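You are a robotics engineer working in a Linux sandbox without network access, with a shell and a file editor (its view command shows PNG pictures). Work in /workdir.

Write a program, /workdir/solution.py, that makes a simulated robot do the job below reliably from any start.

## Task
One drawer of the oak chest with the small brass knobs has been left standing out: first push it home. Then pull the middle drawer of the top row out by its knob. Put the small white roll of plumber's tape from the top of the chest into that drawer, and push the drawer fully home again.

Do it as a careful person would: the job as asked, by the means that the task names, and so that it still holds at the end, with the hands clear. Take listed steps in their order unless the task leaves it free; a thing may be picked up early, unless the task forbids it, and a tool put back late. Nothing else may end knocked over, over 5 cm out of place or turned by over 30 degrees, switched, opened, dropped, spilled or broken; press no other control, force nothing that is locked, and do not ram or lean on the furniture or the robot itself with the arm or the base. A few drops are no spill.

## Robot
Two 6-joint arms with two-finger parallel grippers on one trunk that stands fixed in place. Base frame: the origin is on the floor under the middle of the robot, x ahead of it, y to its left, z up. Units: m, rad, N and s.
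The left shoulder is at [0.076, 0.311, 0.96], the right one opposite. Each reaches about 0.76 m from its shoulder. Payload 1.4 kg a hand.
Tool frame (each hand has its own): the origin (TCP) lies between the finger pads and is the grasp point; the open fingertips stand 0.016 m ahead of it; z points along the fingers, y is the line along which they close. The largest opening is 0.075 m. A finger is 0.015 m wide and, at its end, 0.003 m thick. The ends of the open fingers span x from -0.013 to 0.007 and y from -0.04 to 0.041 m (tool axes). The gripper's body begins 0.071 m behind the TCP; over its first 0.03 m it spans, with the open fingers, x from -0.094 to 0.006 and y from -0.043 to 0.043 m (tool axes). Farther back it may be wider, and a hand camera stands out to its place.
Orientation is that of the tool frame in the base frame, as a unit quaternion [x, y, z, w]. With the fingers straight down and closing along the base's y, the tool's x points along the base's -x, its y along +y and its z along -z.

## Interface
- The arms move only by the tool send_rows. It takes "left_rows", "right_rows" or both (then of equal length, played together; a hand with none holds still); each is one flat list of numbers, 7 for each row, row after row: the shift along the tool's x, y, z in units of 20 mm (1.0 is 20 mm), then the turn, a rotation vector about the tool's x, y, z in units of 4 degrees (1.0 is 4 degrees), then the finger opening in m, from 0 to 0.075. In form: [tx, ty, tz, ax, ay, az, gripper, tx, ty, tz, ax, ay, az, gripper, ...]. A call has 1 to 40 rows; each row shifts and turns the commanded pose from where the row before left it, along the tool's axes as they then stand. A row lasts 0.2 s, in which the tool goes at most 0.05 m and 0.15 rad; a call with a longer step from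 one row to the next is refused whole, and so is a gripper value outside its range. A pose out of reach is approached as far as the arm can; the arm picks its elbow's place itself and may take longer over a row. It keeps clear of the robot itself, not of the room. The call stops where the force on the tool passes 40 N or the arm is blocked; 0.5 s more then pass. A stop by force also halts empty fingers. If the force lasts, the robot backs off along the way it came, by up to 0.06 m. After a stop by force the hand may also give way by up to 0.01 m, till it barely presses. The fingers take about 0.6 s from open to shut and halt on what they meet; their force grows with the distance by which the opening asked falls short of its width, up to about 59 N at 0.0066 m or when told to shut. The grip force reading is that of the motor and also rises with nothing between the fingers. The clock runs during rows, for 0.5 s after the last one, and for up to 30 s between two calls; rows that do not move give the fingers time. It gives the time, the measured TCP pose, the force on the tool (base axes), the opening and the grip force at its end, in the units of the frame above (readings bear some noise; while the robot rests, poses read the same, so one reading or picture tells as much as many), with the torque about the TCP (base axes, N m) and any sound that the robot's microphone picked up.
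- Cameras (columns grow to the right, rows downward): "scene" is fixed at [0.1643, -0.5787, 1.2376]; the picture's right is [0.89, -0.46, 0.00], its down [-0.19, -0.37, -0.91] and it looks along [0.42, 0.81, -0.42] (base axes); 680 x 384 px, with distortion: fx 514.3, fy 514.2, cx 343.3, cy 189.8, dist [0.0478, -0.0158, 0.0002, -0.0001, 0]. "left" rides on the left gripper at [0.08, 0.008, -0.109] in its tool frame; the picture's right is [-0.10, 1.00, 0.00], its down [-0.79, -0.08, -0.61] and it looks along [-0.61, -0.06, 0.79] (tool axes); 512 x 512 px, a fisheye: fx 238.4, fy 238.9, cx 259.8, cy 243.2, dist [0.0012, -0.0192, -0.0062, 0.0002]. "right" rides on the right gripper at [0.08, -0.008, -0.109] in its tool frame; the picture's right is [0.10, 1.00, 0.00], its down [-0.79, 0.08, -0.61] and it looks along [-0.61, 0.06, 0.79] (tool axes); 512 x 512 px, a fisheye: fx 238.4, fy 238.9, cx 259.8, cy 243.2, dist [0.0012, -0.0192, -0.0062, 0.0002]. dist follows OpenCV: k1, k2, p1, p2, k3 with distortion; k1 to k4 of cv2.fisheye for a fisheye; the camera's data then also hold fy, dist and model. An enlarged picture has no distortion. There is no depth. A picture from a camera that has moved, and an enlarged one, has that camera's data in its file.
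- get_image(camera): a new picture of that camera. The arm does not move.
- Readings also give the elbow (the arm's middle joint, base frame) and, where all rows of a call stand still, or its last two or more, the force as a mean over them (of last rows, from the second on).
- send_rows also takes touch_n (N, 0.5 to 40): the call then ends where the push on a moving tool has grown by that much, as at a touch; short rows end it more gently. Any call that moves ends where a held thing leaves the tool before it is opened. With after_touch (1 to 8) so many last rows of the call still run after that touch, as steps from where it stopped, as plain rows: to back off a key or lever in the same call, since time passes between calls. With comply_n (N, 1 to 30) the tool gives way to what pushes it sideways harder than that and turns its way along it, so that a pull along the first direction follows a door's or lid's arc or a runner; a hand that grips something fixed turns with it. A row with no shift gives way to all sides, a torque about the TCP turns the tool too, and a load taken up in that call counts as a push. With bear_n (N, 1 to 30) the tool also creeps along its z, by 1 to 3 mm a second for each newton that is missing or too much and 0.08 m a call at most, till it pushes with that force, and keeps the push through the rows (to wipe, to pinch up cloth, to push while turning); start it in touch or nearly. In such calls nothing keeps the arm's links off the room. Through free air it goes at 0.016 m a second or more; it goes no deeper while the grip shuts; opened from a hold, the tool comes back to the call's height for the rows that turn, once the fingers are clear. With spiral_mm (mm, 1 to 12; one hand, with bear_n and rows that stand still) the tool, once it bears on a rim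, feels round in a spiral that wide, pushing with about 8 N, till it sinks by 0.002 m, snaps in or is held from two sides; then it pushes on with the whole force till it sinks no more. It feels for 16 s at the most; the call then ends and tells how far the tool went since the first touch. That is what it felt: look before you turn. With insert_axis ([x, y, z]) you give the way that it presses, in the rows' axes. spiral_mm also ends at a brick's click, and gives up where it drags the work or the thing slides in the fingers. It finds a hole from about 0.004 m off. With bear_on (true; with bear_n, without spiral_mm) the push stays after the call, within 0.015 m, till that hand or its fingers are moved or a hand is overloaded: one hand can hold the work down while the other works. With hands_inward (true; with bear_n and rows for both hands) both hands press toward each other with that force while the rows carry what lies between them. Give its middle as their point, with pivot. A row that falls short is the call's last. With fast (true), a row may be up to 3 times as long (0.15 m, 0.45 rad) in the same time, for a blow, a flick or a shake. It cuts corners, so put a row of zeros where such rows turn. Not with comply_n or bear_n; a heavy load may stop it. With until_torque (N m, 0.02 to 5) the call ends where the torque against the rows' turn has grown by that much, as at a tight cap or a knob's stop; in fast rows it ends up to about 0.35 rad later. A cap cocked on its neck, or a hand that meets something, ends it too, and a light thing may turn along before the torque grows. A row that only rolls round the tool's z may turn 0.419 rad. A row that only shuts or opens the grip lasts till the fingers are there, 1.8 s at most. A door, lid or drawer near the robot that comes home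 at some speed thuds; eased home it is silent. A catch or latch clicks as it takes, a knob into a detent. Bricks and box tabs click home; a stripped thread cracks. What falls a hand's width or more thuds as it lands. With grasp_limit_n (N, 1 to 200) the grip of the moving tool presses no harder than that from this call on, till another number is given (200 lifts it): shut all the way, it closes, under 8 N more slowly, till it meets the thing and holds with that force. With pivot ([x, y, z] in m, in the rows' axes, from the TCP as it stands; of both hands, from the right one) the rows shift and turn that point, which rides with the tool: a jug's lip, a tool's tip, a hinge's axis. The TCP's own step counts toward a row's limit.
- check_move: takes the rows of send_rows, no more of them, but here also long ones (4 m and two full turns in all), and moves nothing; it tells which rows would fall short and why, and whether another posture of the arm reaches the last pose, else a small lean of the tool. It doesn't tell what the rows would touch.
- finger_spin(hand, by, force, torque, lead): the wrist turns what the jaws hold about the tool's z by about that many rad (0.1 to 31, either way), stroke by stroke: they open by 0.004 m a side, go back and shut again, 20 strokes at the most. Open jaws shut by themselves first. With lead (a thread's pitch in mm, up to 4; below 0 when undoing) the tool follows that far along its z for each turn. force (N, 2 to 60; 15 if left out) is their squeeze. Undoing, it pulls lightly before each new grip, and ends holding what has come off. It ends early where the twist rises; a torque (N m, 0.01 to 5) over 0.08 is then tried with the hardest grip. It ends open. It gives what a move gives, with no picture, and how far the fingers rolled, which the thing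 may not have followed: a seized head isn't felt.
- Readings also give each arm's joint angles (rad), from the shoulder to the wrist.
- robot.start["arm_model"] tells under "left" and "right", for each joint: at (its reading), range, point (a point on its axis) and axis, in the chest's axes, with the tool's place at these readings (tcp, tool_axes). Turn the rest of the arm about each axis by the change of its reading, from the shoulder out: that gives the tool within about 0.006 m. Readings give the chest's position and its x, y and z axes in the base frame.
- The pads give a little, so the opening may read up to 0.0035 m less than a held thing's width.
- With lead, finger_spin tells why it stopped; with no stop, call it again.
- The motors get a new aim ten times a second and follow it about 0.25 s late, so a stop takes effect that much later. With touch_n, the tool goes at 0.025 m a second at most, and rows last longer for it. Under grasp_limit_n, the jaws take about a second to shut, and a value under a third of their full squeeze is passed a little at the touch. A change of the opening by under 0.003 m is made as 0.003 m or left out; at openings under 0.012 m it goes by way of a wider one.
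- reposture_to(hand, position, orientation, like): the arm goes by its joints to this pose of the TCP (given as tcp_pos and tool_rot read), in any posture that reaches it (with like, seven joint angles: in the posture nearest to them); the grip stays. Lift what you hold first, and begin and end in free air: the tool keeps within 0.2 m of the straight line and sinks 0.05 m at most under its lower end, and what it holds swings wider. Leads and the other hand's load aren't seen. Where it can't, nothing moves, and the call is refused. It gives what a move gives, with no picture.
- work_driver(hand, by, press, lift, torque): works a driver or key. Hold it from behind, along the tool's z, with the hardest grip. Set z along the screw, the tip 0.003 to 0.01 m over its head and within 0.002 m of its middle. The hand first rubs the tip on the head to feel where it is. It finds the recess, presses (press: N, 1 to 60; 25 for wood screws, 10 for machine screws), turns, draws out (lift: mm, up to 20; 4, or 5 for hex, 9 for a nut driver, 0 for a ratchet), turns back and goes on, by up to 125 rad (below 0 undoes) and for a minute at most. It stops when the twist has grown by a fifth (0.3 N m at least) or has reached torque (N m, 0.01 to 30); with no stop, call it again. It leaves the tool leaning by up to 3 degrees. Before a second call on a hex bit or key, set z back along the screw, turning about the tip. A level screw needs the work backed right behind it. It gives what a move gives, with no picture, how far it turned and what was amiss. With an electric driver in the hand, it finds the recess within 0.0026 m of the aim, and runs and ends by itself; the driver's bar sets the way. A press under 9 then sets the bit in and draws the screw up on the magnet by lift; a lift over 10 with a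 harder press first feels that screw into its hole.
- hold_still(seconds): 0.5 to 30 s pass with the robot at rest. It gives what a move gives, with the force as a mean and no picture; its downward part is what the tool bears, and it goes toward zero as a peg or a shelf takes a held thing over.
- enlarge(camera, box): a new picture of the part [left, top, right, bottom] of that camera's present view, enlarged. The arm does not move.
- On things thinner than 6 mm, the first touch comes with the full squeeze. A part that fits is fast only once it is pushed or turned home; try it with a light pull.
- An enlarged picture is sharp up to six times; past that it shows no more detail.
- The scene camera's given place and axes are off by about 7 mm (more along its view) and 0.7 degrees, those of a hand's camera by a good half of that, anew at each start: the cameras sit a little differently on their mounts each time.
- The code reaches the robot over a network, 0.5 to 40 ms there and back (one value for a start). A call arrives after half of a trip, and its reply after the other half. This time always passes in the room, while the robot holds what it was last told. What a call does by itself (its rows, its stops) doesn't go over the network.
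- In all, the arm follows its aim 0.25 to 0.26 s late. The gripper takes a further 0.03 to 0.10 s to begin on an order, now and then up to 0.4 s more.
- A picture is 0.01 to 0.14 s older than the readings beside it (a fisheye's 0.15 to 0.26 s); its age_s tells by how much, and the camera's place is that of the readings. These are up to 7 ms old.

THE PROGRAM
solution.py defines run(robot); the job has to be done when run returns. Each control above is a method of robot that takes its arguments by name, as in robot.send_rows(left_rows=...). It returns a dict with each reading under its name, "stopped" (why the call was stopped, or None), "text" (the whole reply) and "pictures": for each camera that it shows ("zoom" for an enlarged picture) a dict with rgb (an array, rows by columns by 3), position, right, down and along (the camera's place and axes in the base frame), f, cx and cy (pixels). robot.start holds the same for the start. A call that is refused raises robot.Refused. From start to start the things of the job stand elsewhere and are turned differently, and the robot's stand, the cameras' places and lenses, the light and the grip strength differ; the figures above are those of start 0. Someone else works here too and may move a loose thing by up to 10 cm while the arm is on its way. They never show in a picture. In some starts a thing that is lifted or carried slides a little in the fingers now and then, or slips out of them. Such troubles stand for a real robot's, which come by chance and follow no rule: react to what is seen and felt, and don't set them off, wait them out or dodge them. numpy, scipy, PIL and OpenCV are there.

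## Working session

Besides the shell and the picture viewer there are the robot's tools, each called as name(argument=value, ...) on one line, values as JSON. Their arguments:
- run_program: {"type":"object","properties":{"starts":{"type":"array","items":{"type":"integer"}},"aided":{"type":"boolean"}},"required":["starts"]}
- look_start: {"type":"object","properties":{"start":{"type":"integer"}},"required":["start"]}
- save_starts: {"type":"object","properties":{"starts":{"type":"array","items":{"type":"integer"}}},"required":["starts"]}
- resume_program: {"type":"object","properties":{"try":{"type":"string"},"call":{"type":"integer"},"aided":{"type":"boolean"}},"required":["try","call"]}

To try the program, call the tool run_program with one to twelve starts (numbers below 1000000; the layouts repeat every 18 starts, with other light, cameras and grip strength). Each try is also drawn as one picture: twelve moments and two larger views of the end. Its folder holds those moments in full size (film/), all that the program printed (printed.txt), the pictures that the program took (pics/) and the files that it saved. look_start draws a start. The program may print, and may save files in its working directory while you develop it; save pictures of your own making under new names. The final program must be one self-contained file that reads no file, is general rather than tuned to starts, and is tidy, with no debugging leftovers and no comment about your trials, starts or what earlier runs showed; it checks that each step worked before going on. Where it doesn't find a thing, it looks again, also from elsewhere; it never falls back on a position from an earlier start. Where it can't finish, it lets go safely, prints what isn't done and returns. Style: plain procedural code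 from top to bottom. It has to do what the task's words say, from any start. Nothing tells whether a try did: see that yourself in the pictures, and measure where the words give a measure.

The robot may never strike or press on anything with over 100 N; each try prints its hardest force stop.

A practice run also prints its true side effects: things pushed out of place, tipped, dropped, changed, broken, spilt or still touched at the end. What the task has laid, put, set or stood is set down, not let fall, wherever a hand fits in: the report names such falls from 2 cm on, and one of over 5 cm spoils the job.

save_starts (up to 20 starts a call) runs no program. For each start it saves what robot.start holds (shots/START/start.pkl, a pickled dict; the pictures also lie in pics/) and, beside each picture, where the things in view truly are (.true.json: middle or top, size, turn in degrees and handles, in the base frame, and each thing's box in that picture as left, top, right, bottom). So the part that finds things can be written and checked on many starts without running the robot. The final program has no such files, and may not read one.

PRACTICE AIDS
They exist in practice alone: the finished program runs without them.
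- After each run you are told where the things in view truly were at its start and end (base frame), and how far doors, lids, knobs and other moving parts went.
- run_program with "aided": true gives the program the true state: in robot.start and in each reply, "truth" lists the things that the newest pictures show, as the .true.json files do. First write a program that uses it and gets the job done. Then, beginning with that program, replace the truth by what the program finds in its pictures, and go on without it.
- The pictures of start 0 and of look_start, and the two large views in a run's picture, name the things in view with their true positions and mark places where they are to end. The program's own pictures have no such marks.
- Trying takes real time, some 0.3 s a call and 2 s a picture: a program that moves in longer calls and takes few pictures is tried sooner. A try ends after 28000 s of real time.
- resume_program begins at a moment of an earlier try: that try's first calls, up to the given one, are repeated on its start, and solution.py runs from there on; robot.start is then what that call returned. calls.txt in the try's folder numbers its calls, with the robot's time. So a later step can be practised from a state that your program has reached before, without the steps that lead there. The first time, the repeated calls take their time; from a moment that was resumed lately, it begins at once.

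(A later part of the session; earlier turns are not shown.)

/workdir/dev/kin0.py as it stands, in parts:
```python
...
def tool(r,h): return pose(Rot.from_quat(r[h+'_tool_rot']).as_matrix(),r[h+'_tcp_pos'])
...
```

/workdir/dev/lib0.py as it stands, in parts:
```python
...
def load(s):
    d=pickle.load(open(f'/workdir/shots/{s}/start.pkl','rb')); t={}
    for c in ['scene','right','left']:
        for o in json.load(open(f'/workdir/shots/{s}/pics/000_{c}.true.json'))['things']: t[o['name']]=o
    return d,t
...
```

```bash
cd /workdir; cat runs/004*/printed.txt
```

```text
t 0.8 goal [ 0.3972 -0.3025  0.8843] err [ 0.     -0.0003  0.    ] [0. 0. 0.] dq [-0.0001 -0.0003 -0.0006  0.0015  0.0012 -0.0002] fk [-0.0001  0.0001  0.0003] F [-0.1, 0.1, 1.0] None []
t 1.5 goal [ 0.3972 -0.3025  0.8843] err [ 0.     -0.0003  0.    ] [0. 0. 0.] dq [-0.0001 -0.0003 -0.0006  0.0015  0.0012 -0.0002] fk [-0.0001  0.0001  0.0003] F [-0.1, 1.0, 0.3] None []
t 3.2 goal [ 0.381 -0.15   0.868] err [-0.0015 -0.0009 -0.0022] [-0.2  0.9  0.4] dq [-0.0023  0.0099 -0.005   0.0094 -0.006  -0.0083] fk [ 0.0001  0.0001 -0.0001] F [1.2, 0.2, 0.6] None []
    drift [-0.0005  0.     -0.0007]
t 5.7 goal [ 0.431 -0.05   0.818] err [-0.0037 -0.0045  0.0008] [0.  0.6 0.3] dq [-0.0053 -0.0177  0.0192  0.0022 -0.0108 -0.0065] fk [0.0001 0.0005 0.0003] F [-3.9, -4.2, 1.8] None []
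    drift [0. 0. 0.]
t 7.4 goal [ 0.431 -0.05   0.818] err [-0.0037 -0.0045  0.0008] [0.  0.6 0.3] dq [-0.0053 -0.0177  0.0192  0.0022 -0.0128 -0.0065] fk [-0.0001  0.0008  0.0003] F [-3.2, -2.8, 1.2] None []
t 8.2 goal [ 0.431 -0.05   0.818] err [-0.0037 -0.0045  0.0008] [0.  0.6 0.3] dq [-0.0053 -0.0177  0.0192  0.0022 -0.0128 -0.0065] fk [-0.0001  0.0008  0.0003] F [-2.4, -3.7, 0.5] None []
t 9.3 goal [ 0.481 -0.05   0.768] err [-0.0013  0.005   0.005 ] [ 0.6 -0.3  0.4] dq [ 0.0095 -0.0135  0.0016  0.0036 -0.0008  0.0047] fk [-0.0002  0.0001  0.0003] F [-1.2, 0.2, 2.4] None []
    drift [ 0.0001 -0.0002  0.    ]
t 11.2 goal [ 0.531 -0.05   0.768] err [-0.0017  0.0016  0.0052] [ 0.3 -0.8 -0.1] dq [ 0.0062 -0.0163  0.0177 -0.015   0.0082  0.0029] fk [-0.0001 -0.0003  0.0001] F [-5.6, -3.4, 2.9] None []
    drift [ 0.0002 -0.0001  0.0003]
t 12.9 goal [ 0.531 -0.05   0.771] err [-0.0014  0.0019  0.003 ] [ 0.2 -0.5 -0.2] dq [ 0.0062 -0.0079  0.0105 -0.0112  0.0082  0.0029] fk [-0.0001 -0.0004 -0.0003] F [-4.3, -1.8, 1.8] None []
t 13.6 goal [ 0.531 -0.05   0.774] err [-0.0021  0.0009 -0.0005] [-0.  -0.2 -0.2] dq [ 0.0062  0.0006  0.0062 -0.0073  0.0081  0.003 ] fk [ 0.0001  0.0003 -0.0003] F [-1.5, -0.8, 0.1] None []
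t 14.3 goal [ 0.531 -0.05   0.777] err [-0.0026  0.0005 -0.0039] [-0.2 -0.  -0.1] dq [ 0.0062  0.007   0.0059 -0.0124  0.0081  0.003 ] fk [0.0004 0.0006 0.0007] F [0.3, 0.8, -1.5] None []
t 15.0 goal [ 0.531 -0.05   0.78 ] err [-0.0035 -0.0006 -0.008 ] [-0.6  0.4 -0.2] dq [ 0.0062  0.0155  0.0055 -0.0116  0.0081  0.001 ] fk [0.     0.0006 0.0004] F [0.2, 0.9, -2.9] None []
t 15.8 goal [ 0.531 -0.05   0.783] err [-0.0035 -0.0008 -0.0089] [-0.5  0.4 -0. ] dq [ 0.0062  0.0188  0.0054 -0.0108  0.0081  0.0011] fk [-0.0005  0.0004 -0.0004] F [0.1, 1.7, -2.4] None []
t 16.4 goal [ 0.531 -0.05   0.786] err [-0.0032 -0.0002 -0.0064] [-0.4  0.2 -0.2] dq [ 0.0062  0.0129  0.0058 -0.0103  0.0081  0.001 ] fk [-0.0001  0.0004 -0.0002] F [1.6, 1.5, -2.5] None []
t 17.2 goal [ 0.531 -0.05   0.783] err [-0.0032 -0.0002 -0.0039] [-0.4  0.2 -0.1] dq [ 0.0062  0.0046  0.0059 -0.002   0.0081  0.001 ] fk [-0.0001  0.0004  0.0003] F [-2.5, -1.4, 0.8] None []
t 17.9 goal [ 0.531 -0.05   0.78 ] err [-0.0032 -0.0002 -0.0009] [-0.4  0.2 -0.2] dq [ 0.0062 -0.0037  0.0059  0.0042  0.0081  0.001 ] fk [0.0002 0.0006 0.0006] F [-0.9, 0.0, 0.7] None []
t 18.6 goal [ 0.531 -0.05   0.777] err [-0.0025  0.0004  0.0029] [-0.2 -0.1 -0.1] dq [ 0.0062 -0.011   0.0059  0.0075  0.0081  0.001 ] fk [0.0001 0.0004 0.0001] F [-3.7, -0.9, 1.3] None []
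t 19.3 goal [ 0.531 -0.05   0.774] err [-0.0018  0.0002  0.0033] [-0.2 -0.1 -0.2] dq [ 0.0041 -0.0124  0.0062  0.0046  0.0081  0.0009] fk [0.0005 0.0001 0.0007] F [-2.4, 0.0, 1.8] None []
t 20.0 goal [ 0.531 -0.05   0.771] err [-0.0014  0.0005  0.0046] [-0.  -0.3 -0.2] dq [ 0.0041 -0.0139  0.0065  0.0038  0.0081  0.0009] fk [ 0.0004 -0.      0.0002] F [-2.6, -1.5, 2.1] None []
t 20.7 goal [ 0.531 -0.05   0.768] err [-0.0021 -0.0001  0.003 ] [-0.2 -0.1 -0.1] dq [ 0.0042 -0.0114  0.0071  0.0057  0.0061  0.0009] fk [0.0002 0.0003 0.    ] F [-4.3, -1.3, 2.5] None []
t 21.4 goal [ 0.531 -0.047  0.768] err [-0.0017 -0.0018  0.0027] [-0.2 -0.  -0.1] dq [ 0.0006 -0.0137  0.0138 -0.0017  0.0039 -0.0032] fk [-0.0001  0.0001  0.0003] F [-2.8, -1.8, 1.1] None []
t 22.1 goal [ 0.531 -0.044  0.768] err [ 0.     -0.0018  0.0037] [ 0.1 -0.4  0.1] dq [-0.002  -0.0129  0.0128 -0.0093 -0.0004 -0.0073] fk [0.     0.0002 0.0002] F [-3.1, -2.9, 1.4] None []
t 22.8 goal [ 0.531 -0.041  0.768] err [ 0.0007 -0.0022  0.0034] [ 0.2 -0.5  0.2] dq [-0.0055 -0.0122  0.0148 -0.0159 -0.0046 -0.0093] fk [ 0.0003 -0.0003  0.0004] F [-3.3, -3.7, 1.8] None []
t 23.5 goal [ 0.531 -0.038  0.768] err [ 0.0014 -0.0017  0.004 ] [ 0.2 -0.5  0.4] dq [-0.004  -0.0126  0.012  -0.0146 -0.0077 -0.0093] fk [-0.0002  0.0009  0.0005] F [-2.6, -3.7, 2.3] None []
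t 24.2 goal [ 0.531 -0.041  0.768] err [0.0015 0.0005 0.0043] [ 0.3 -0.5  0.3] dq [-0.0005 -0.0083  0.0039 -0.0071 -0.0036 -0.0053] fk [-0.0004  0.0004 -0.0004] F [-1.1, -0.6, 2.0] None []
t 24.9 goal [ 0.531 -0.044  0.768] err [0.0006 0.0004 0.0023] [ 0.  -0.2  0. ] dq [-0.     -0.004   0.001  -0.0015  0.0006 -0.0033] fk [-0.     -0.0003 -0.0003] F [2.4, 2.2, -0.4] None []
t 25.6 goal [ 0.531 -0.047  0.768] err [-0.0007  0.0018  0.0005] [ 0. -0.  0.] dq [ 0.0055  0.0003 -0.      0.0011  0.0048  0.0008] fk [-0.0007 -0.0001 -0.0006] F [2.2, 2.3, -0.2] None []
t 26.3 goal [ 0.531 -0.05   0.768] err [-0.0008  0.0011 -0.001 ] [-0.3 -0.  -0. ] dq [ 0.0041  0.0045 -0.0028  0.0037  0.0061  0.001 ] fk [-0.0003 -0.0003 -0.0007] F [2.8, 3.5, -1.4] None []
t 28.1 goal [ 0.521 -0.1    0.768] err [-0.0001 -0.0012 -0.0062] [-0.2  0.6 -0.2] dq [-0.002   0.0167 -0.0086  0.0042  0.0011  0.0024] fk [-0.0001 -0.      0.    ] F [4.3, 2.1, -4.0] None []
    drift [-0.0005  0.0001 -0.0004]
t 30.5 goal [ 0.521 -0.2    0.768] err [ 0.     -0.0002 -0.0054] [-0.1  0.7 -0.2] dq [ 0.0007  0.0153 -0.0083  0.0038  0.0037  0.0023] fk [-0.0003  0.      0.0002] F [3.2, 0.7, -2.8] None []
    drift [ 0.0001 -0.0003 -0.0001]
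t 33.2 goal [ 0.501 -0.25   0.768] err [-0.0055 -0.0018 -0.0068] [-0.2  1.2  0.4] dq [-0.004   0.0112  0.0072  0.0026 -0.0075 -0.0085] fk [-0.0001  0.0002 -0.0002] F [0.3, -0.2, -4.4] None []
    drift [-0.0002  0.0002 -0.0003]
t 35.9 goal [ 0.501 -0.25   0.938] err [-0.0027 -0.0014 -0.0093] [-0.   1.   0.1] dq [-0.004   0.0116  0.0144 -0.009  -0.0026 -0.0014] fk [ 0.0002 -0.0003  0.0003] F [1.9, 0.5, -3.7] None []
    drift [-0.0003  0.0004 -0.0002]
t 39.1 goal [ 0.581 -0.05   0.938] err [ 0.0009 -0.0023  0.0031] [ 0.4 -0.5 -0.5] dq [-0.0042 -0.0127  0.0128 -0.0121  0.0031  0.0068] fk [ 0.     -0.0002  0.0007] F [-9.0, -4.6, -1.6] None []
    drift [-0.0001  0.0003  0.0001]
t 41.0 goal [ 0.631 -0.05   0.918] err [0.0006 0.002  0.0046] [ 0.5 -0.7 -0.2] dq [ 0.0032 -0.0091  0.0052 -0.0104  0.0037  0.0074] fk [-0.      0.0001  0.0003] F [-14.2, -5.3, -2.2] None []
    drift [0.0001 0.     0.0002]
t 43.7 goal [ 0.481 -0.05   0.918] err [ 0.0002 -0.0013 -0.01  ] [-0.4  1.   0.1] dq [-0.0038  0.0227 -0.0032 -0.0005 -0.0044 -0.0053] fk [ 0.0002 -0.0001  0.0002] F [4.6, 1.6, -0.5] None []
    drift [ 0.0001  0.     -0.0001]
t 46.5 goal [ 0.461 -0.05   0.768] err [0.0013 0.0014 0.0061] [ 0.3 -0.1  0.1] dq [-0.0005 -0.0095 -0.0097  0.0116 -0.0051 -0.0022] fk [0.0004 0.0003 0.0004] F [1.2, 0.0, 3.1] None []
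    drift [ 0.     -0.0001  0.0001]
```

```bash
cd /workdir/dev; python3 -c "
from lib0 import *
L=pickle.load(open('../runs/004_start2/log.pkl','rb'))
print(len(L))
ids=[1,3,9]
cv2.imwrite('a.png',np.vstack([np.hstack([L[i][k]['rgb'][::-1,::-1,::-1] for i in ids]) for k in (1,2)]))
"
```

```text
12
```

View /workdir/dev/a.png

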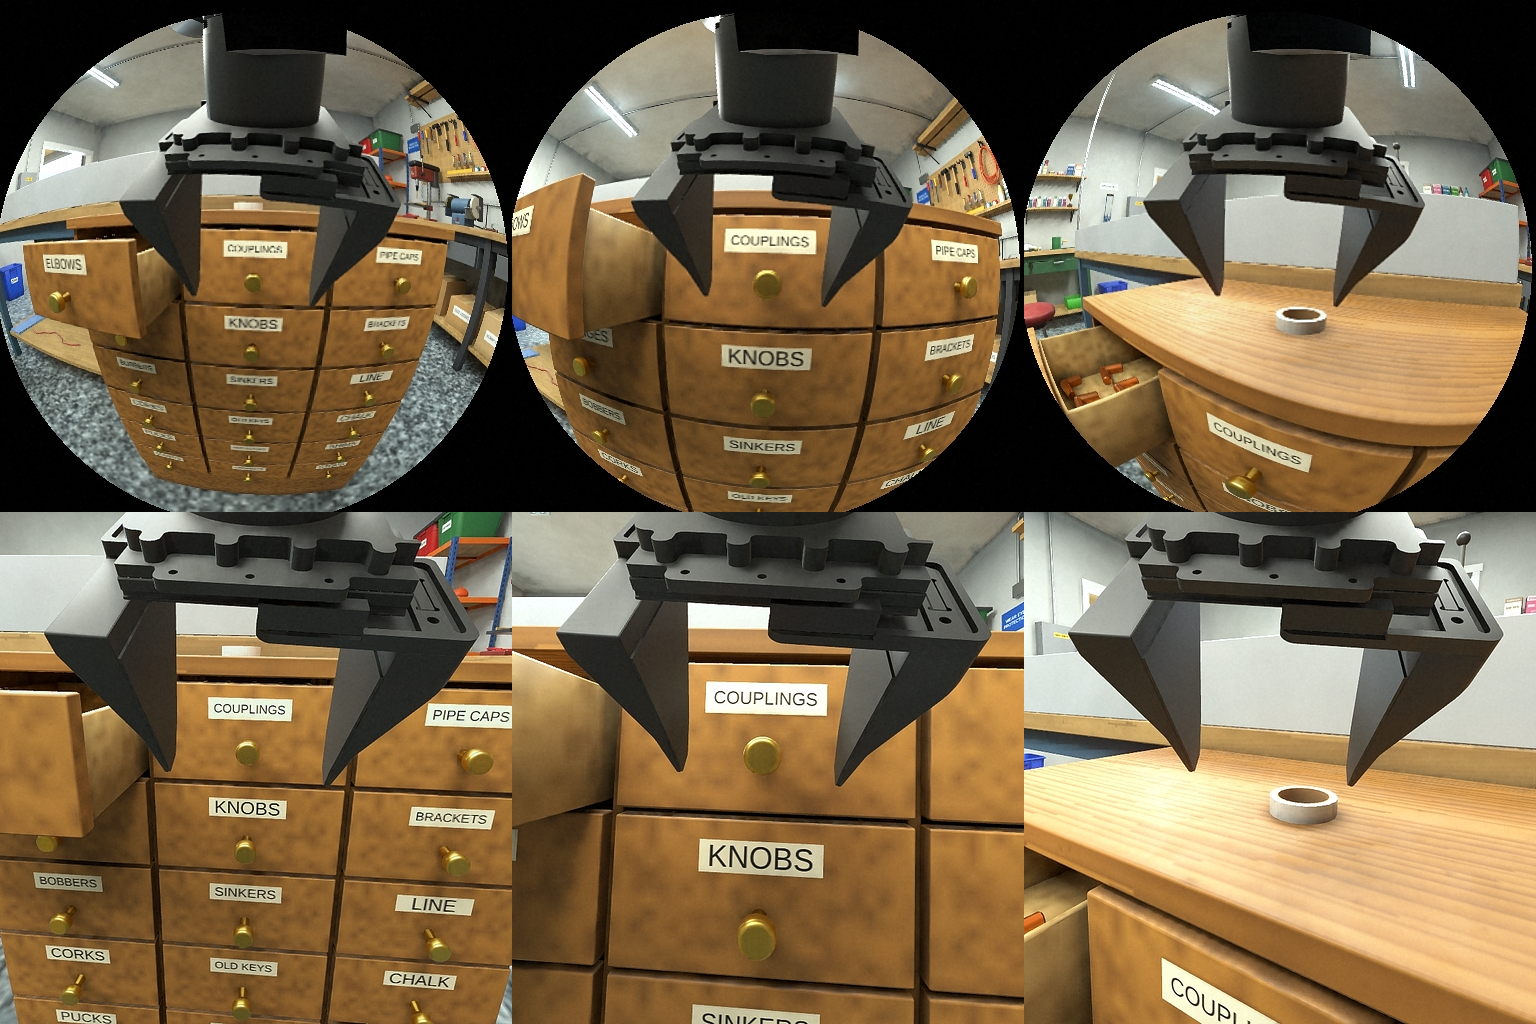

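```bash
mkdir -p /workdir/src; cd /workdir/src; cat > a_head.py <<'EOF'
import itertools

import cv2
import numpy as np
from scipy.ndimage import map_coordinates
from scipy.spatial.transform import Rotation

# The chest's frame: the origin is on the floor under the face of the middle column of drawers,
# x runs into the chest, y to the left as seen from the front, z up.
COLUMN_PITCH, ROW_PITCH = 0.217, 0.11
DRAWERS = [(row, column) for row in range(6) for column in (1, 0, -1)]
MIDDLE = DRAWERS.index((0, 0))
DRAWER_AT = np.array([[0.0, column * COLUMN_PITCH, -row * ROW_PITCH] for row, column in DRAWERS])
LABEL_Z, LABEL_HALF = 0.806, (0.0425, 0.011)
KNOB = np.array([-0.024, 0.0, 0.768])
TRAVEL = 0.2
TOP_Z = 0.86
X, Y, Z = np.eye(3)
EOF
cat > b_geom.py <<'EOF'


# ---------------------------------------------------------------- geometry and cameras

def turn(vector):
    return cv2.Rodrigues(np.asarray(vector, float))[0]


def turn_vector(matrix):
    return Rotation.from_matrix(matrix).as_rotvec()


def pose(axes, position):
    result = np.eye(4)
    result[:3, :3], result[:3, 3] = axes, position
    return result


def shifted(frame, shift):
    return pose(frame[:3, :3], frame[:3, 3] + shift)


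def carry(frame, points):
    """Points given in a frame, seen from the frame's parent."""
    return np.asarray(points) @ frame[:3, :3].T + frame[:3, 3]


def local(frame, points):
    return (np.asarray(points) - frame[:3, 3]) @ frame[:3, :3]


def unit(vectors):
    return vectors / (np.linalg.norm(vectors, axis=-1, keepdims=True) + 1e-12)


def camera_pose(picture):
    axes = np.column_stack([picture["right"], picture["down"], picture["along"]])
    return pose(Rotation.from_matrix(axes).as_matrix(), picture["position"])


def lens_factor(picture, square):
    """Radial distortion, as a function of the squared angle (fisheye) or squared radius."""
    model, k = picture.get("model"), picture.get("dist")
    if model == "fisheye":
        return 1 + square * (k[0] + square * (k[1] + square * (k[2] + square * k[3])))
    if k is not None:
        square = np.minimum(square, 1.5)
        return 1 + square * (k[0] + square * (k[1] + square * k[4]))
    return np.ones_like(square)


def project(picture, camera, points):
    seen = local(camera, points)
    radius = np.hypot(seen[..., 0], seen[..., 1]) + 1e-12
    angle = np.minimum(np.arctan2(radius, seen[..., 2]), 1.5)
    spread = angle if picture.get("model") == "fisheye" else np.tan(angle)
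    scale = spread * lens_factor(picture, spread ** 2) / radius
    focal = np.array([picture["f"], picture.get("fy", picture["f"])])
    return seen[..., :2] * scale[..., None] * focal + [picture["cx"], picture["cy"]]


def rays(picture, pixels):
    """Unit directions of pixels, in the camera's axes."""
    focal = np.array([picture["f"], picture.get("fy", picture["f"])])
    flat = (np.asarray(pixels, float) - [picture["cx"], picture["cy"]]) / focal
    spread = radius = np.linalg.norm(flat, axis=-1, keepdims=True)
    for _ in range(10):
        spread = radius / lens_factor(picture, np.minimum(spread ** 2, 2.2))
    angle = spread if picture.get("model") == "fisheye" else np.arctan(spread)
    return np.concatenate([unit(flat) * np.sin(angle), np.cos(angle)], axis=-1)


def sample(image, pixels):
    return map_coordinates(image, [pixels[..., 1], pixels[..., 0]], order=1, cval=0.0)


def in_view(picture, pixels, margin=3):
    height, width = picture["rgb"].shape[:2]
    inside = np.all((pixels > margin) & (pixels < [width - 1 - margin, height - 1 - margin]), axis=-1)
    if picture.get("model") == "fisheye":
        inside &= np.linalg.norm(pixels - [picture["cx"], picture["cy"]], axis=-1) < width / 2 - 2 - margin
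    return inside


def robust_fit(misfit, prior, count, scale, rounds=4):
    """Gauss-Newton from zero; misfits much over the scale count little, the prior's always count."""
    values = np.zeros(count)
    for _ in range(rounds):
        errors = misfit(values)
        weights = 1 / (scale * np.sqrt(1 + (errors / scale) ** 2))
        here = np.r_[errors * weights, prior(values)]
        slopes = np.column_stack([(np.r_[misfit(values + step) * weights, prior(values + step)] - here) / 1e-5
                                  for step in 1e-5 * np.eye(count)])
        values = values - np.linalg.lstsq(slopes, here, rcond=None)[0]
    return values


def nudged(frame, values):
    return pose(turn(values[3:6]) @ frame[:3, :3], frame[:3, 3] + values[:3])
EOF
cat > c_chest.py <<'EOF'


# ---------------------------------------------------------------- seeing the chest

def prepare(picture):
    """Adds the colour maps that the searches use."""
    red, green, blue = np.moveaxis(cv2.GaussianBlur(picture["rgb"].astype(np.float32), (0, 0), 0.7), 2, 0)
    wood = (red - blue > 0.3 * red + 3) & (red > 0.98 * green) & (green > blue)
    return dict(picture, red=red, green=green, blue=blue, wood=wood.astype(np.float32), white=blue - 0.7 * red)


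def white_spots(picture):
    """Middles of the pale patches that have wood all round them."""
    wood, blue = picture["wood"], picture["blue"]
    nearby = cv2.GaussianBlur(wood, (0, 0), 8)
    wood_blue = cv2.GaussianBlur(blue * wood, (0, 0), 8) / (nearby + 1e-4)
    pale = ((blue > 1.5 * wood_blue + 12) & (nearby > 0.005)).astype(np.uint8)
    pale = cv2.morphologyEx(pale, cv2.MORPH_CLOSE, np.ones((3, 3), np.uint8))
    count, numbers, boxes, _ = cv2.connectedComponentsWithStats(pale)
    spots = []
    for number in range(1, count):
        left, top, width, height, area = boxes[number]
        if not 12 <= area <= 12000:
            continue
        window = np.s_[max(top - 4, 0):top + height + 4, max(left - 4, 0):left + width + 4]
        patch = (numbers[window] == number).astype(np.uint8)
        cv2.fillConvexPoly(patch, cv2.convexHull(cv2.findNonZero(patch)), 1)
        rim = cv2.dilate(patch, np.ones((7, 7), np.uint8)) > cv2.dilate(patch, np.ones((3, 3), np.uint8))
        if rim.any() and wood[window][rim].mean() > 0.8:
            rows, columns = np.nonzero(patch)
            spots.append([columns.mean() + window[1].start, rows.mean() + window[0].start, len(rows)])
    spots.sort(key=lambda spot: -spot[2])
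    return np.array(spots[:40]).reshape(-1, 3)[:, :2]


def label_middles(out):
    return DRAWER_AT + LABEL_Z * Z - np.outer(out, X)


def label_outline():
    """Points on a label's edge, from its middle, and the inward direction at each."""
    half_y, half_z = LABEL_HALF
    points = [[0, along * half_y, side * half_z] for side in (1, -1) for along in (-0.8, -0.4, 0.4, 0.8)]
    points += [[0, side * half_y, along * half_z] for side in (1, -1) for along in (-0.5, 0, 0.5)]
    return np.array(points), np.array([-Z] * 4 + [Z] * 4 + [-Y] * 3 + [Y] * 3)


def find_edges(picture, camera, points, inward, along, reach):
    """Looks across each edge point for the step from wood to white: its pixel, normal and strength."""
    pixels = project(picture, camera, points)
    tangent = unit(project(picture, camera, points + 1e-4 * along) - pixels)
    normals = tangent[..., ::-1] * [1, -1]
    normals *= np.sign(np.sum(normals * (project(picture, camera, points + 1e-4 * inward) - pixels), -1))[..., None]
    steps = np.arange(-reach - 1.5, reach + 1.6, 0.5)
    profile = sample(picture["white"], pixels[..., None, :] + steps[:, None] * normals[..., None, :])
    rise = profile[..., 4:] - profile[..., :-4]
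    best = rise[..., 1:-1].argmax(-1)[..., None] + 1
    before, peak, after = (np.take_along_axis(rise, best + k, -1)[..., 0] for k in (-1, 0, 1))
    offset = steps[2:-2][best[..., 0]] + 0.25 * np.clip((after - before) / (2 * peak - before - after + 1e-6), -1, 1)
    edges = pixels + offset[..., None] * normals
    good = in_view(picture, edges) & (peak >= before) & (peak >= after)
    good &= sample(picture["wood"], edges - 2.5 * normals) > 0.5
    good &= sample(picture["blue"], edges + 1.5 * normals) > sample(picture["blue"], edges - 2 * normals) + 10
    return edges, normals, np.where(good, peak, 0.0)


def label_edges(picture, camera, out, reach):
    outline, inward = label_outline()
    points = label_middles(out)[:, None] + outline
    edges, normals, strength = find_edges(picture, camera, points, inward, np.cross(inward, X), reach)
    return edges, normals, strength > 8, np.sum((edges - project(picture, camera, points)) * normals, -1)


def label_support(picture, camera, out):
    """For each drawer, the share of its label's outline that the picture shows in the expected place."""
    _, _, found, offset = label_edges(picture, camera, out, 2.5)
    return np.mean(found & (np.abs(offset) < 1.3), axis=1)


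def camera_prior(camera, expected, spread):
    change = np.r_[camera[:3, 3] - expected[:3, 3], turn_vector(camera[:3, :3] @ expected[:3, :3].T)]
    return change / spread


def match_spots(directions, camera, out, gate):
    """Pairs labels with spots that lie within the gate (rad) of them; also scores the pairing."""
    apart = np.linalg.norm(unit(local(camera, label_middles(out)))[:, None] - directions, axis=2)
    nearest = apart.argmin(1)
    labels = np.flatnonzero((apart.min(1) < gate) & (apart.argmin(0)[nearest] == np.arange(len(DRAWERS))))
    return labels, nearest[labels], np.sum(1 - 0.5 * apart.min(1)[labels] / gate)


def fit_spots(directions, camera, out, expected, spread):
    for gate in (0.04, 0.03, 0.02):
        labels, spots, _ = match_spots(directions, camera, out, gate)
        middles = label_middles(out)[labels]
        camera = nudged(camera, robust_fit(
            lambda v: (unit(local(nudged(camera, v), middles)) - directions[spots]).ravel(),
            lambda v: camera_prior(nudged(camera, v), expected, spread), 6, 0.005, rounds=3))
    return camera


def fit_labels(picture, camera, out, expected, spread, loose=None):
    """Refines the camera's pose on the labels' edges, and how far the loose drawer stands out."""
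    outline, _ = label_outline()
    sliding = np.arange(len(DRAWERS)) == loose
    for reach in (4, 2.5, 2.5):
        edges, normals, found, _ = label_edges(picture, camera, out, reach)
        found &= found.mean(1, keepdims=True) > 0.4

        def misfit(v):
            points = label_middles(out + v[6] * sliding)[:, None] + outline
            return np.sum((project(picture, nudged(camera, v), points[found]) - edges[found]) * normals[found], -1) + v[7]

        values = robust_fit(misfit, lambda v: np.r_[camera_prior(nudged(camera, v), expected, spread),
                                                    v[6] / 0.01, v[7] / 0.3], 8, 0.5)
        camera, out = nudged(camera, values), out + values[6] * sliding
    return camera, out


def guess_cameras(directions, read):
    """Camera poses in the chest's frame, from three spots taken as neighbouring labels."""
    level = directions @ read[:3, :3].T
    usable = np.flatnonzero(directions[:, 2] > 0.3)
    flat = directions[:, :2] / directions[:, 2:]
    for a in usable:
        apart = np.linalg.norm(level - level[a], axis=1)
        sideways = level @ unit(np.cross(Z, level[a]))
        order = [i for i in usable[np.argsort(apart[usable])] if i != a]
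        below = [i for i in order if level[i, 2] < level[a, 2] and abs(sideways[i]) < 0.35 * apart[i]][:2]
        beside = [i for i in order if abs(sideways[i]) > 0.08][:7]
        for b, c in itertools.product(below, beside):
            corners = np.array([0 * Z, -ROW_PITCH * Z, np.sign(sideways[c]) * COLUMN_PITCH * Y])
            _, turns, shifts = cv2.solveP3P(corners, flat[[a, b, c]], np.eye(3), None, cv2.SOLVEPNP_AP3P)
            for vector, shift in zip(turns, shifts):
                if not np.isfinite(vector).all() or not np.isfinite(shift).all():
                    continue
                camera = np.linalg.inv(pose(turn(vector), shift.ravel()))
                row = np.round((camera[2, 3] + LABEL_Z - read[2, 3]) / ROW_PITCH)
                if 0 <= row <= 4 and camera[0, 3] < 0 and camera[2, :3] @ read[2, :3] > np.cos(0.2):
                    for column in (-1, 0, 1):
                        yield shifted(camera, [0, column * COLUMN_PITCH, LABEL_Z - row * ROW_PITCH])


def find_chest(picture):
    """The camera's pose in the chest's frame and its score, from a picture that shows all three columns."""
    read, shut = camera_pose(picture), np.zeros(len(DRAWERS))
    directions = rays(picture, white_spots(picture))
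    guesses = sorted(guess_cameras(directions, read), key=lambda c: -match_spots(directions, c, shut, 0.03)[2])
    best, tried = (None, 0.0), []
    for camera in guesses[:60]:
        if len(tried) == 10 or any(np.linalg.norm(camera[:3, 3] - place) < 0.03 for place in tried):
            continue
        tried.append(camera[:3, 3])
        yaw = turn_vector(camera[:3, :3] @ read[:3, :3].T)[2]
        expected = pose(turn(yaw * Z) @ read[:3, :3], [camera[0, 3], camera[1, 3], read[2, 3]])
        spread = np.array([1, 1, 0.008, 0.05, 0.05, 1])
        camera = fit_spots(directions, camera, shut, expected, spread)
        camera, _ = fit_labels(picture, camera, shut, expected, spread)
        support = label_support(picture, camera, shut)
        clear = (support > 0.55).reshape(6, 3)
        upright = abs(camera[2, 3] - read[2, 3]) < 0.035 and camera[2, :3] @ read[2, :3] > np.cos(0.17)
        score = support[support > 0.55].sum()
        if upright and clear.any(0).all() and clear.sum() >= 7 and score > best[1]:
            best = camera, score
    return best
EOF
cat > ../dev/build.sh <<'EOF'
cd /workdir; cat src/[a-z]_*.py > dev/sol.py
EOF
sh ../dev/build.sh; cd ../dev; cat > t1.py <<'EOF'
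from sol import *
from lib0 import load
import pickle,time,sys
np.set_printoptions(precision=1,suppress=True,linewidth=200)
def chest_true(t):
    o=t['couplings drawer']; ax=-np.array(o['axis']); R=turn(np.arctan2(ax[1],ax[0])*Z)
    return pose(R,np.array(o['handles'][0])-R@KNOB)
if __name__=='__main__':
  for s in range(36):
    d,t=load(s); C=chest_true(t); line=f'{s:2d}'
    for c in ('left','right','scene'):
        p=prepare(d['pictures'][c]); t0=time.time(); cam,sc=find_chest(p)
        if cam is None: line+=f' | {c} none'+' '*38; continue
        W=C@cam; rd=camera_pose(p)
        line+=f' | {c} {sc:4.1f} '+' '.join('%5.0f'%x for x in 1000*(W[:3,3]-rd[:3,3]))+' '+' '.join('%5.1f'%x for x in np.degrees(turn_vector(W[:3,:3]@rd[:3,:3].T)))
    print(line,'%.1f'%(time.time()-t0))
EOF
python3 t1.py
```

```text
 0 | left 12.4     6     5    -5  -1.4   0.8  -0.8 | right 12.0    -2    12    -7  -0.8  -2.3  -2.7 | scene  6.6    10     1    -7  -0.3  -0.1   0.0 0.3
 1 | left  6.4     8     1    -0  -1.4   0.6  -2.0 | right 13.1     0     2    -1  -1.5  -0.5  -0.6 | scene none                                       0.1
 2 | left 13.0    -3     1    -8   0.3  -2.3   2.7 | right 15.1     1    -0     7   2.3  -0.9  -2.8 | scene none                                       0.1
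 3 | left 13.1    -2    11    -5   0.5  -2.6  -1.6 | right none                                       | scene none                                       0.3
 4 | left 12.0     6    -4     0  -2.6   1.7   0.3 | right  9.9     6    -4    -4  -0.4  -1.1   1.4 | scene  6.1     7    -5    -2   0.3   0.0  -0.5 0.3
 5 | left 13.3     2   -13    -6   0.1  -1.9   7.0 | right 12.1     4    -5     8   0.3   2.2  -1.6 | scene none                                       0.3
 6 | left 12.6     3     7    -7  -0.5  -0.2  -0.2 | right 11.9    -2     9     2   3.3  -0.1  -6.1 | scene none                                       0.3
 7 | left 11.6    -9     1    -2   0.7  -3.3   2.0 | right 12.0    12    14     0  -0.8   2.1  -3.5 | scene none                                       0.0
 8 | left 13.0    -7     9    -5   2.6  -3.2  -0.3 | right 11.4     6    -6    -7  -0.7  -0.4   4.8 | scene none                                       0.0
 9 | left 12.2     3     8    -2  -0.6   0.1  -2.9 | right 14.4     4    -4    -5   1.4  -1.9   0.6 | scene  6.4     7    10    -4   0.1   0.3  -0.7 0.3
10 | left 12.6    -5    -9    -8   0.1  -3.3   3.2 | right 11.9    -1     6     1   0.7  -0.1  -2.0 | scene none                                       0.3
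11 | left 12.4    -7     3     3  -1.3  -0.4  -0.3 | right 12.2     4    -2     0   0.2   0.6   2.8 | scene none                                       0.2
12 | left 12.0     1   -10    -1  -1.0  -4.0   3.2 | right 14.6     8    -6    -0   0.1   2.4   2.3 | scene none                                       0.3
13 | left 12.6   -10    10    -0   1.7  -2.9  -0.4 | right 11.6    -3     0    -1  -0.1   0.7  -2.0 | scene none                                       0.3
14 | left 11.8    -1     3     5   1.5   0.0   1.3 | right 14.5    -5    -3    -5   3.0  -4.3  -1.2 | scene none                                       0.2
15 | left 12.2     2    -2     1   0.3   2.3   0.2 | right 14.8     4    -3     7  -0.3   1.8   0.7 | scene none                                       0.3
16 | left 11.9     6    12     1   0.3   1.0  -5.1 | right 14.7     2    -2    -3   0.1   0.7   4.6 | scene none                                       0.3
17 | left 12.4     5     2    -8   1.8  -2.4  -2.7 | right 13.4    -6     1    -6   0.6  -3.4   0.3 | scene none                                       0.0
18 | left 12.2    11    -2    -4  -1.0   0.4  -0.8 | right 10.8    -1     7    -9  -0.8  -2.8  -2.7 | scene none                                       0.1
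19 | left 11.2     1     6     5   1.4   0.1  -1.7 | right 13.2     1     3    -5  -1.3  -0.6  -0.2 | scene  6.6    -2   -12     9  -0.6  -0.5  -0.3 0.3
20 | left 12.9    -2     4    -5   0.3  -2.7   2.8 | right 11.8     1     0     3   2.1   0.6  -2.7 | scene none                                       0.3
21 | left 12.9     2     1    -7  -0.3  -2.1  -1.3 | right none                                       | scene none                                       0.3
22 | left 12.5     6     3    -1  -2.6   1.5  -0.3 | right 14.2     1    -3     2   0.1  -1.0   1.7 | scene none                                       0.0
23 | left 12.9    -4    -3    -8  -0.1  -1.9   7.1 | right 14.4    12    -4    -1   2.2   1.0  -1.4 | scene none                                       0.3
24 | left 12.6     0     9     3  -0.6  -0.3  -0.7 | right 14.8    -0     3    -7   2.6  -2.3  -6.3 | scene none                                       0.0
25 | left 10.6    -7    -3    -6   1.1  -2.9   1.8 | right 11.8    13     7    -1  -0.8   2.4  -3.9 | scene none                                       0.1
26 | left 12.5    -8     8    -7   2.9  -3.3  -0.1 | right 11.4     3    -8    -1  -0.2  -0.4   4.8 | scene  6.5    10     7    -6  -0.8  -0.6   0.1 0.3
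27 | left 12.6     6     9   -10  -0.6  -0.7  -2.9 | right 14.2     2    -4    -6   2.1  -2.1   1.3 | scene none                                       0.2
28 | left 11.9    -1    -7   -13  -0.2  -3.0   3.2 | right 11.4     3     5     0   1.0  -0.3  -2.2 | scene none                                       0.3
29 | left 11.0    -4    -3     4  -1.2  -1.0   0.4 | right 11.5     1    -3     4  -0.1   0.7   1.9 | scene none                                       0.0
30 | left 12.0   -10    -4    -0  -1.0  -3.7   3.1 | right 14.3    11    -4     3  -0.1   2.7   2.4 | scene none                                       0.3
31 | left 12.9    -9     6    -6   1.4  -2.9  -0.2 | right 10.6     6     3     1  -0.5   0.2  -2.6 | scene  7.2     5     7    -9  -0.3   0.3  -0.4 0.3
32 | left 12.0     6    -4    -1  -0.6   0.6   1.0 | right 14.9   -10    -1    -8   3.1  -4.5  -0.9 | scene none                                       0.0
33 | left 12.1     7    -3    -0  -2.8   1.3   0.2 | right 14.7    11     0     1  -0.3   1.4   0.8 | scene none                                       0.0
34 | left 12.2     9    11    -1  -2.0   0.2  -4.4 | right 10.6    10    -5    -5  -0.9  -0.4   4.9 | scene none                                       0.3
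35 | left 12.7    -1     6     4   1.4   0.4  -2.6 | right 14.6    -1     1     3  -0.4  -2.4   0.2 | scene 10.6    -1    11     6   0.8  -0.4  -0.5 0.3
```

```bash
cd /workdir/dev; cat > t2.py <<'EOF'
from sol import *
import sol
from lib0 import load
from t1 import chest_true
from kin0 import tool
import pickle
np.set_printoptions(precision=2,suppress=True,linewidth=200)
L=pickle.load(open('../runs/004_start2/log.pkl','rb')); d,t=load(2); C=chest_true(t)
out=np.zeros(18); out[0]=0.12
E=None; cams=[]
sp=np.array([.01,.01,.01,.05,.05,.05])
for r,p,z in L:
    p=prepare(p); z=prepare(z); rd=np.linalg.inv(C)@camera_pose(p)
    cam=find_chest(p)[0] if E is None else rd@E
    ex=cam
    cam=fit_spots(rays(p,white_spots(p)),cam,out,ex,sp)
    cam,o=fit_labels(p,cam,out,ex,sp,0); E=np.linalg.inv(rd)@cam
    cz,_=fit_labels(z,cam,out,cam,sp)
    T=tool(r,'right'); Tt=C@cam@np.linalg.inv(camera_pose(p))@T
    line=''
    for q,c in ((p,cam),(z,cz)):
        e,n,f,off=label_edges(q,c,o,2.5); D=rays(q,e)@c[:3,:3].T; P=c[:3,3]+D*((-o[:,None]-c[0,3])/D[...,0])[...,None]-label_middles(o)[:,None]
        f&=f.mean(1,keepdims=True)>0.7; f[9:]=False
        line+=' hz %.2f hy %.2f rms %.2f n %d'%(1000*np.median(np.abs(P[:,:8,2])[f[:,:8]]),1000*np.median(np.abs(P[:,8:,1])[f[:,8:]]),np.median(np.abs(off[f])),f.sum())
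    print('tcp err',1000*(Tt[:3,3]-T[:3,3]),'rot(tool)',np.degrees(turn_vector(T[:3,:3].T@Tt[:3,:3])),'zoom',1000*(cz[:3,3]-cam[:3,3]),'%.1f'%(o[0]*1000),line)
    cams.append((cam,cz))
pickle.dump(cams,open('cams.pkl','wb'))
EOF
python3 t2.py 2>/dev/null
```

```text
tcp err [-2.3  -0.84  7.84] rot(tool) [-1.57  0.56  2.61] zoom [-0.39 -0.22 -0.13] 120.0  hz 11.32 hy 42.82 rms 0.13 n 67 hz 11.16 hy 42.64 rms 0.09 n 53
tcp err [-4.72 -2.58  3.87] rot(tool) [-1.    0.94  2.26] zoom [ 0.09 -0.66 -0.05] 120.4  hz 11.24 hy 42.71 rms 0.12 n 112 hz 11.08 hy 42.60 rms 0.08 n 94
tcp err [-6.19 -1.33  1.09] rot(tool) [-1.34  0.74  1.81] zoom [-0.08 -0.7  -0.4 ] 120.4  hz 11.11 hy 42.65 rms 0.10 n 112 hz 11.17 hy 42.55 rms 0.10 n 42
tcp err [-5.96 -1.77  1.4 ] rot(tool) [-1.3   0.68  1.85] zoom [0.23 0.26 0.21] 120.4  hz 11.16 hy 42.75 rms 0.15 n 98 hz 11.04 hy 42.53 rms 0.06 n 28
tcp err [-7.6  -6.88  3.27] rot(tool) [-1.48 -0.33  2.04] zoom [ 0.37 -0.23 -0.14] 120.3  hz 11.19 hy 42.92 rms 0.16 n 84 hz 11.09 hy 42.64 rms 0.11 n 70
tcp err [-7.84 -6.76  5.16] rot(tool) [-1.41 -0.83  2.26] zoom [ 0.49 -0.07 -0.16] 120.3  hz 11.25 hy 42.92 rms 0.16 n 98 hz 11.07 hy 42.63 rms 0.08 n 67
tcp err [-5.57 -1.74  5.33] rot(tool) [-1.6  -0.07  2.45] zoom [ 0.08 -0.34 -0.3 ] 120.0  hz 11.26 hy 42.81 rms 0.17 n 111 hz 11.06 hy 42.53 rms 0.05 n 42
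tcp err [-6.53 -1.34  5.6 ] rot(tool) [-1.55 -0.03  2.45] zoom [ 0.08 -0.78 -0.57] 120.0  hz 11.42 hy 42.70 rms 0.15 n 98 hz 11.06 hy 42.62 rms 0.10 n 28
tcp err [-6.79 -9.11  4.95] rot(tool) [-1.35 -0.21  2.32] zoom [ 0.7   0.46 -1.56] 120.8  hz 11.34 hy 42.84 rms 0.18 n 28 hz 11.02 hy 42.51 rms 0.03 n 14
tcp err [-7.04 -6.87  4.48] rot(tool) [-1.64 -0.21  2.22] zoom [ 0.91 -0.08 -1.33] 120.0  hz 11.09 hy 42.79 rms 0.21 n 14 hz nan hy nan rms nan n 0
tcp err [-1.92 -4.59  7.65] rot(tool) [-1.62 -0.07  2.68] zoom [ 1.02 -0.39 -0.69] 120.5  hz 11.70 hy 42.75 rms 0.21 n 96 hz 11.21 hy 42.61 rms 0.14 n 63
tcp err [-1.07 -5.13  7.8 ] rot(tool) [-1.55 -0.08  2.7 ] zoom [ 0.54 -0.7  -0.15] 120.5  hz 11.30 hy 42.77 rms 0.16 n 67 hz 11.11 hy 42.56 rms 0.06 n 25
```

```bash
cd /workdir/dev; cat > t3.py <<'EOF'
from sol import *
import pickle,sys
L=pickle.load(open('../runs/004_start2/log.pkl','rb')); cams=pickle.load(open('cams.pkl','rb'))
def box(lo,hi):
    P=np.array(list(itertools.product(*zip(lo,hi))))
    return [np.linspace(a,b,30) for a,b in itertools.combinations(P,2) if (a!=b).sum()==1]
a=np.linspace(0,2*np.pi,40)
def lines(out,tape=None):
    l=box([0.012,-0.335,0.842],[0.30,0.335,0.86])
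    for i in range(18):
        o=DRAWER_AT[i]-out[i]*X
        l+=box(o+[0,-0.1045,0.722],o+[0.014,0.1045,0.828])
        for x,r in ((-0.030,0.010),(-0.028,0.012),(-0.018,0.012),(0,0.005)):
            l.append(o+np.c_[x+0*a,r*np.cos(a),0.768+r*np.sin(a)])
    if tape is not None:
        for z,r in ((0,0.026),(0.013,0.026),(0.013,0.019)): l.append(np.c_[r*np.cos(a),r*np.sin(a),z+0*a]+tape)
    return l
def draw(p,cam,ls,k=2):
    im=cv2.resize(p['rgb'][:,:,::-1],None,fx=k,fy=k,interpolation=cv2.INTER_CUBIC)
    for l in ls:
        u=project(p,cam,l); ok=in_view(p,u,-50)&(local(cam,l)[:,2]>0.01)
        if ok.sum()>1: cv2.polylines(im,[(((u[ok]+0.5)*k-0.5)*16).astype(np.int32)],False,(255,255,0),1,cv2.LINE_AA,4)
    return im
if __name__=='__main__':
    out=np.zeros(18); out[0]=0.12; ls=lines(out,[0.722-0.605,0.019,0.86])
    A=draw(L[4][2],cams[4][1],ls)[::-1,::-1][150:850,:1000]; B=draw(L[8][2],cams[8][1],ls)[::-1,::-1][324:,:1000]
    Cc=draw(L[6][2],cams[6][1],ls)[::-1,::-1][100:700,:1000]; D=draw(L[10][2],cams[10][1],ls)[::-1,::-1][100:700,:1000]
    cv2.imwrite('a.png',np.vstack([np.hstack([A,B]),np.hstack([Cc,D])]))
EOF
python3 t3.py
```

```text
(no output)
```

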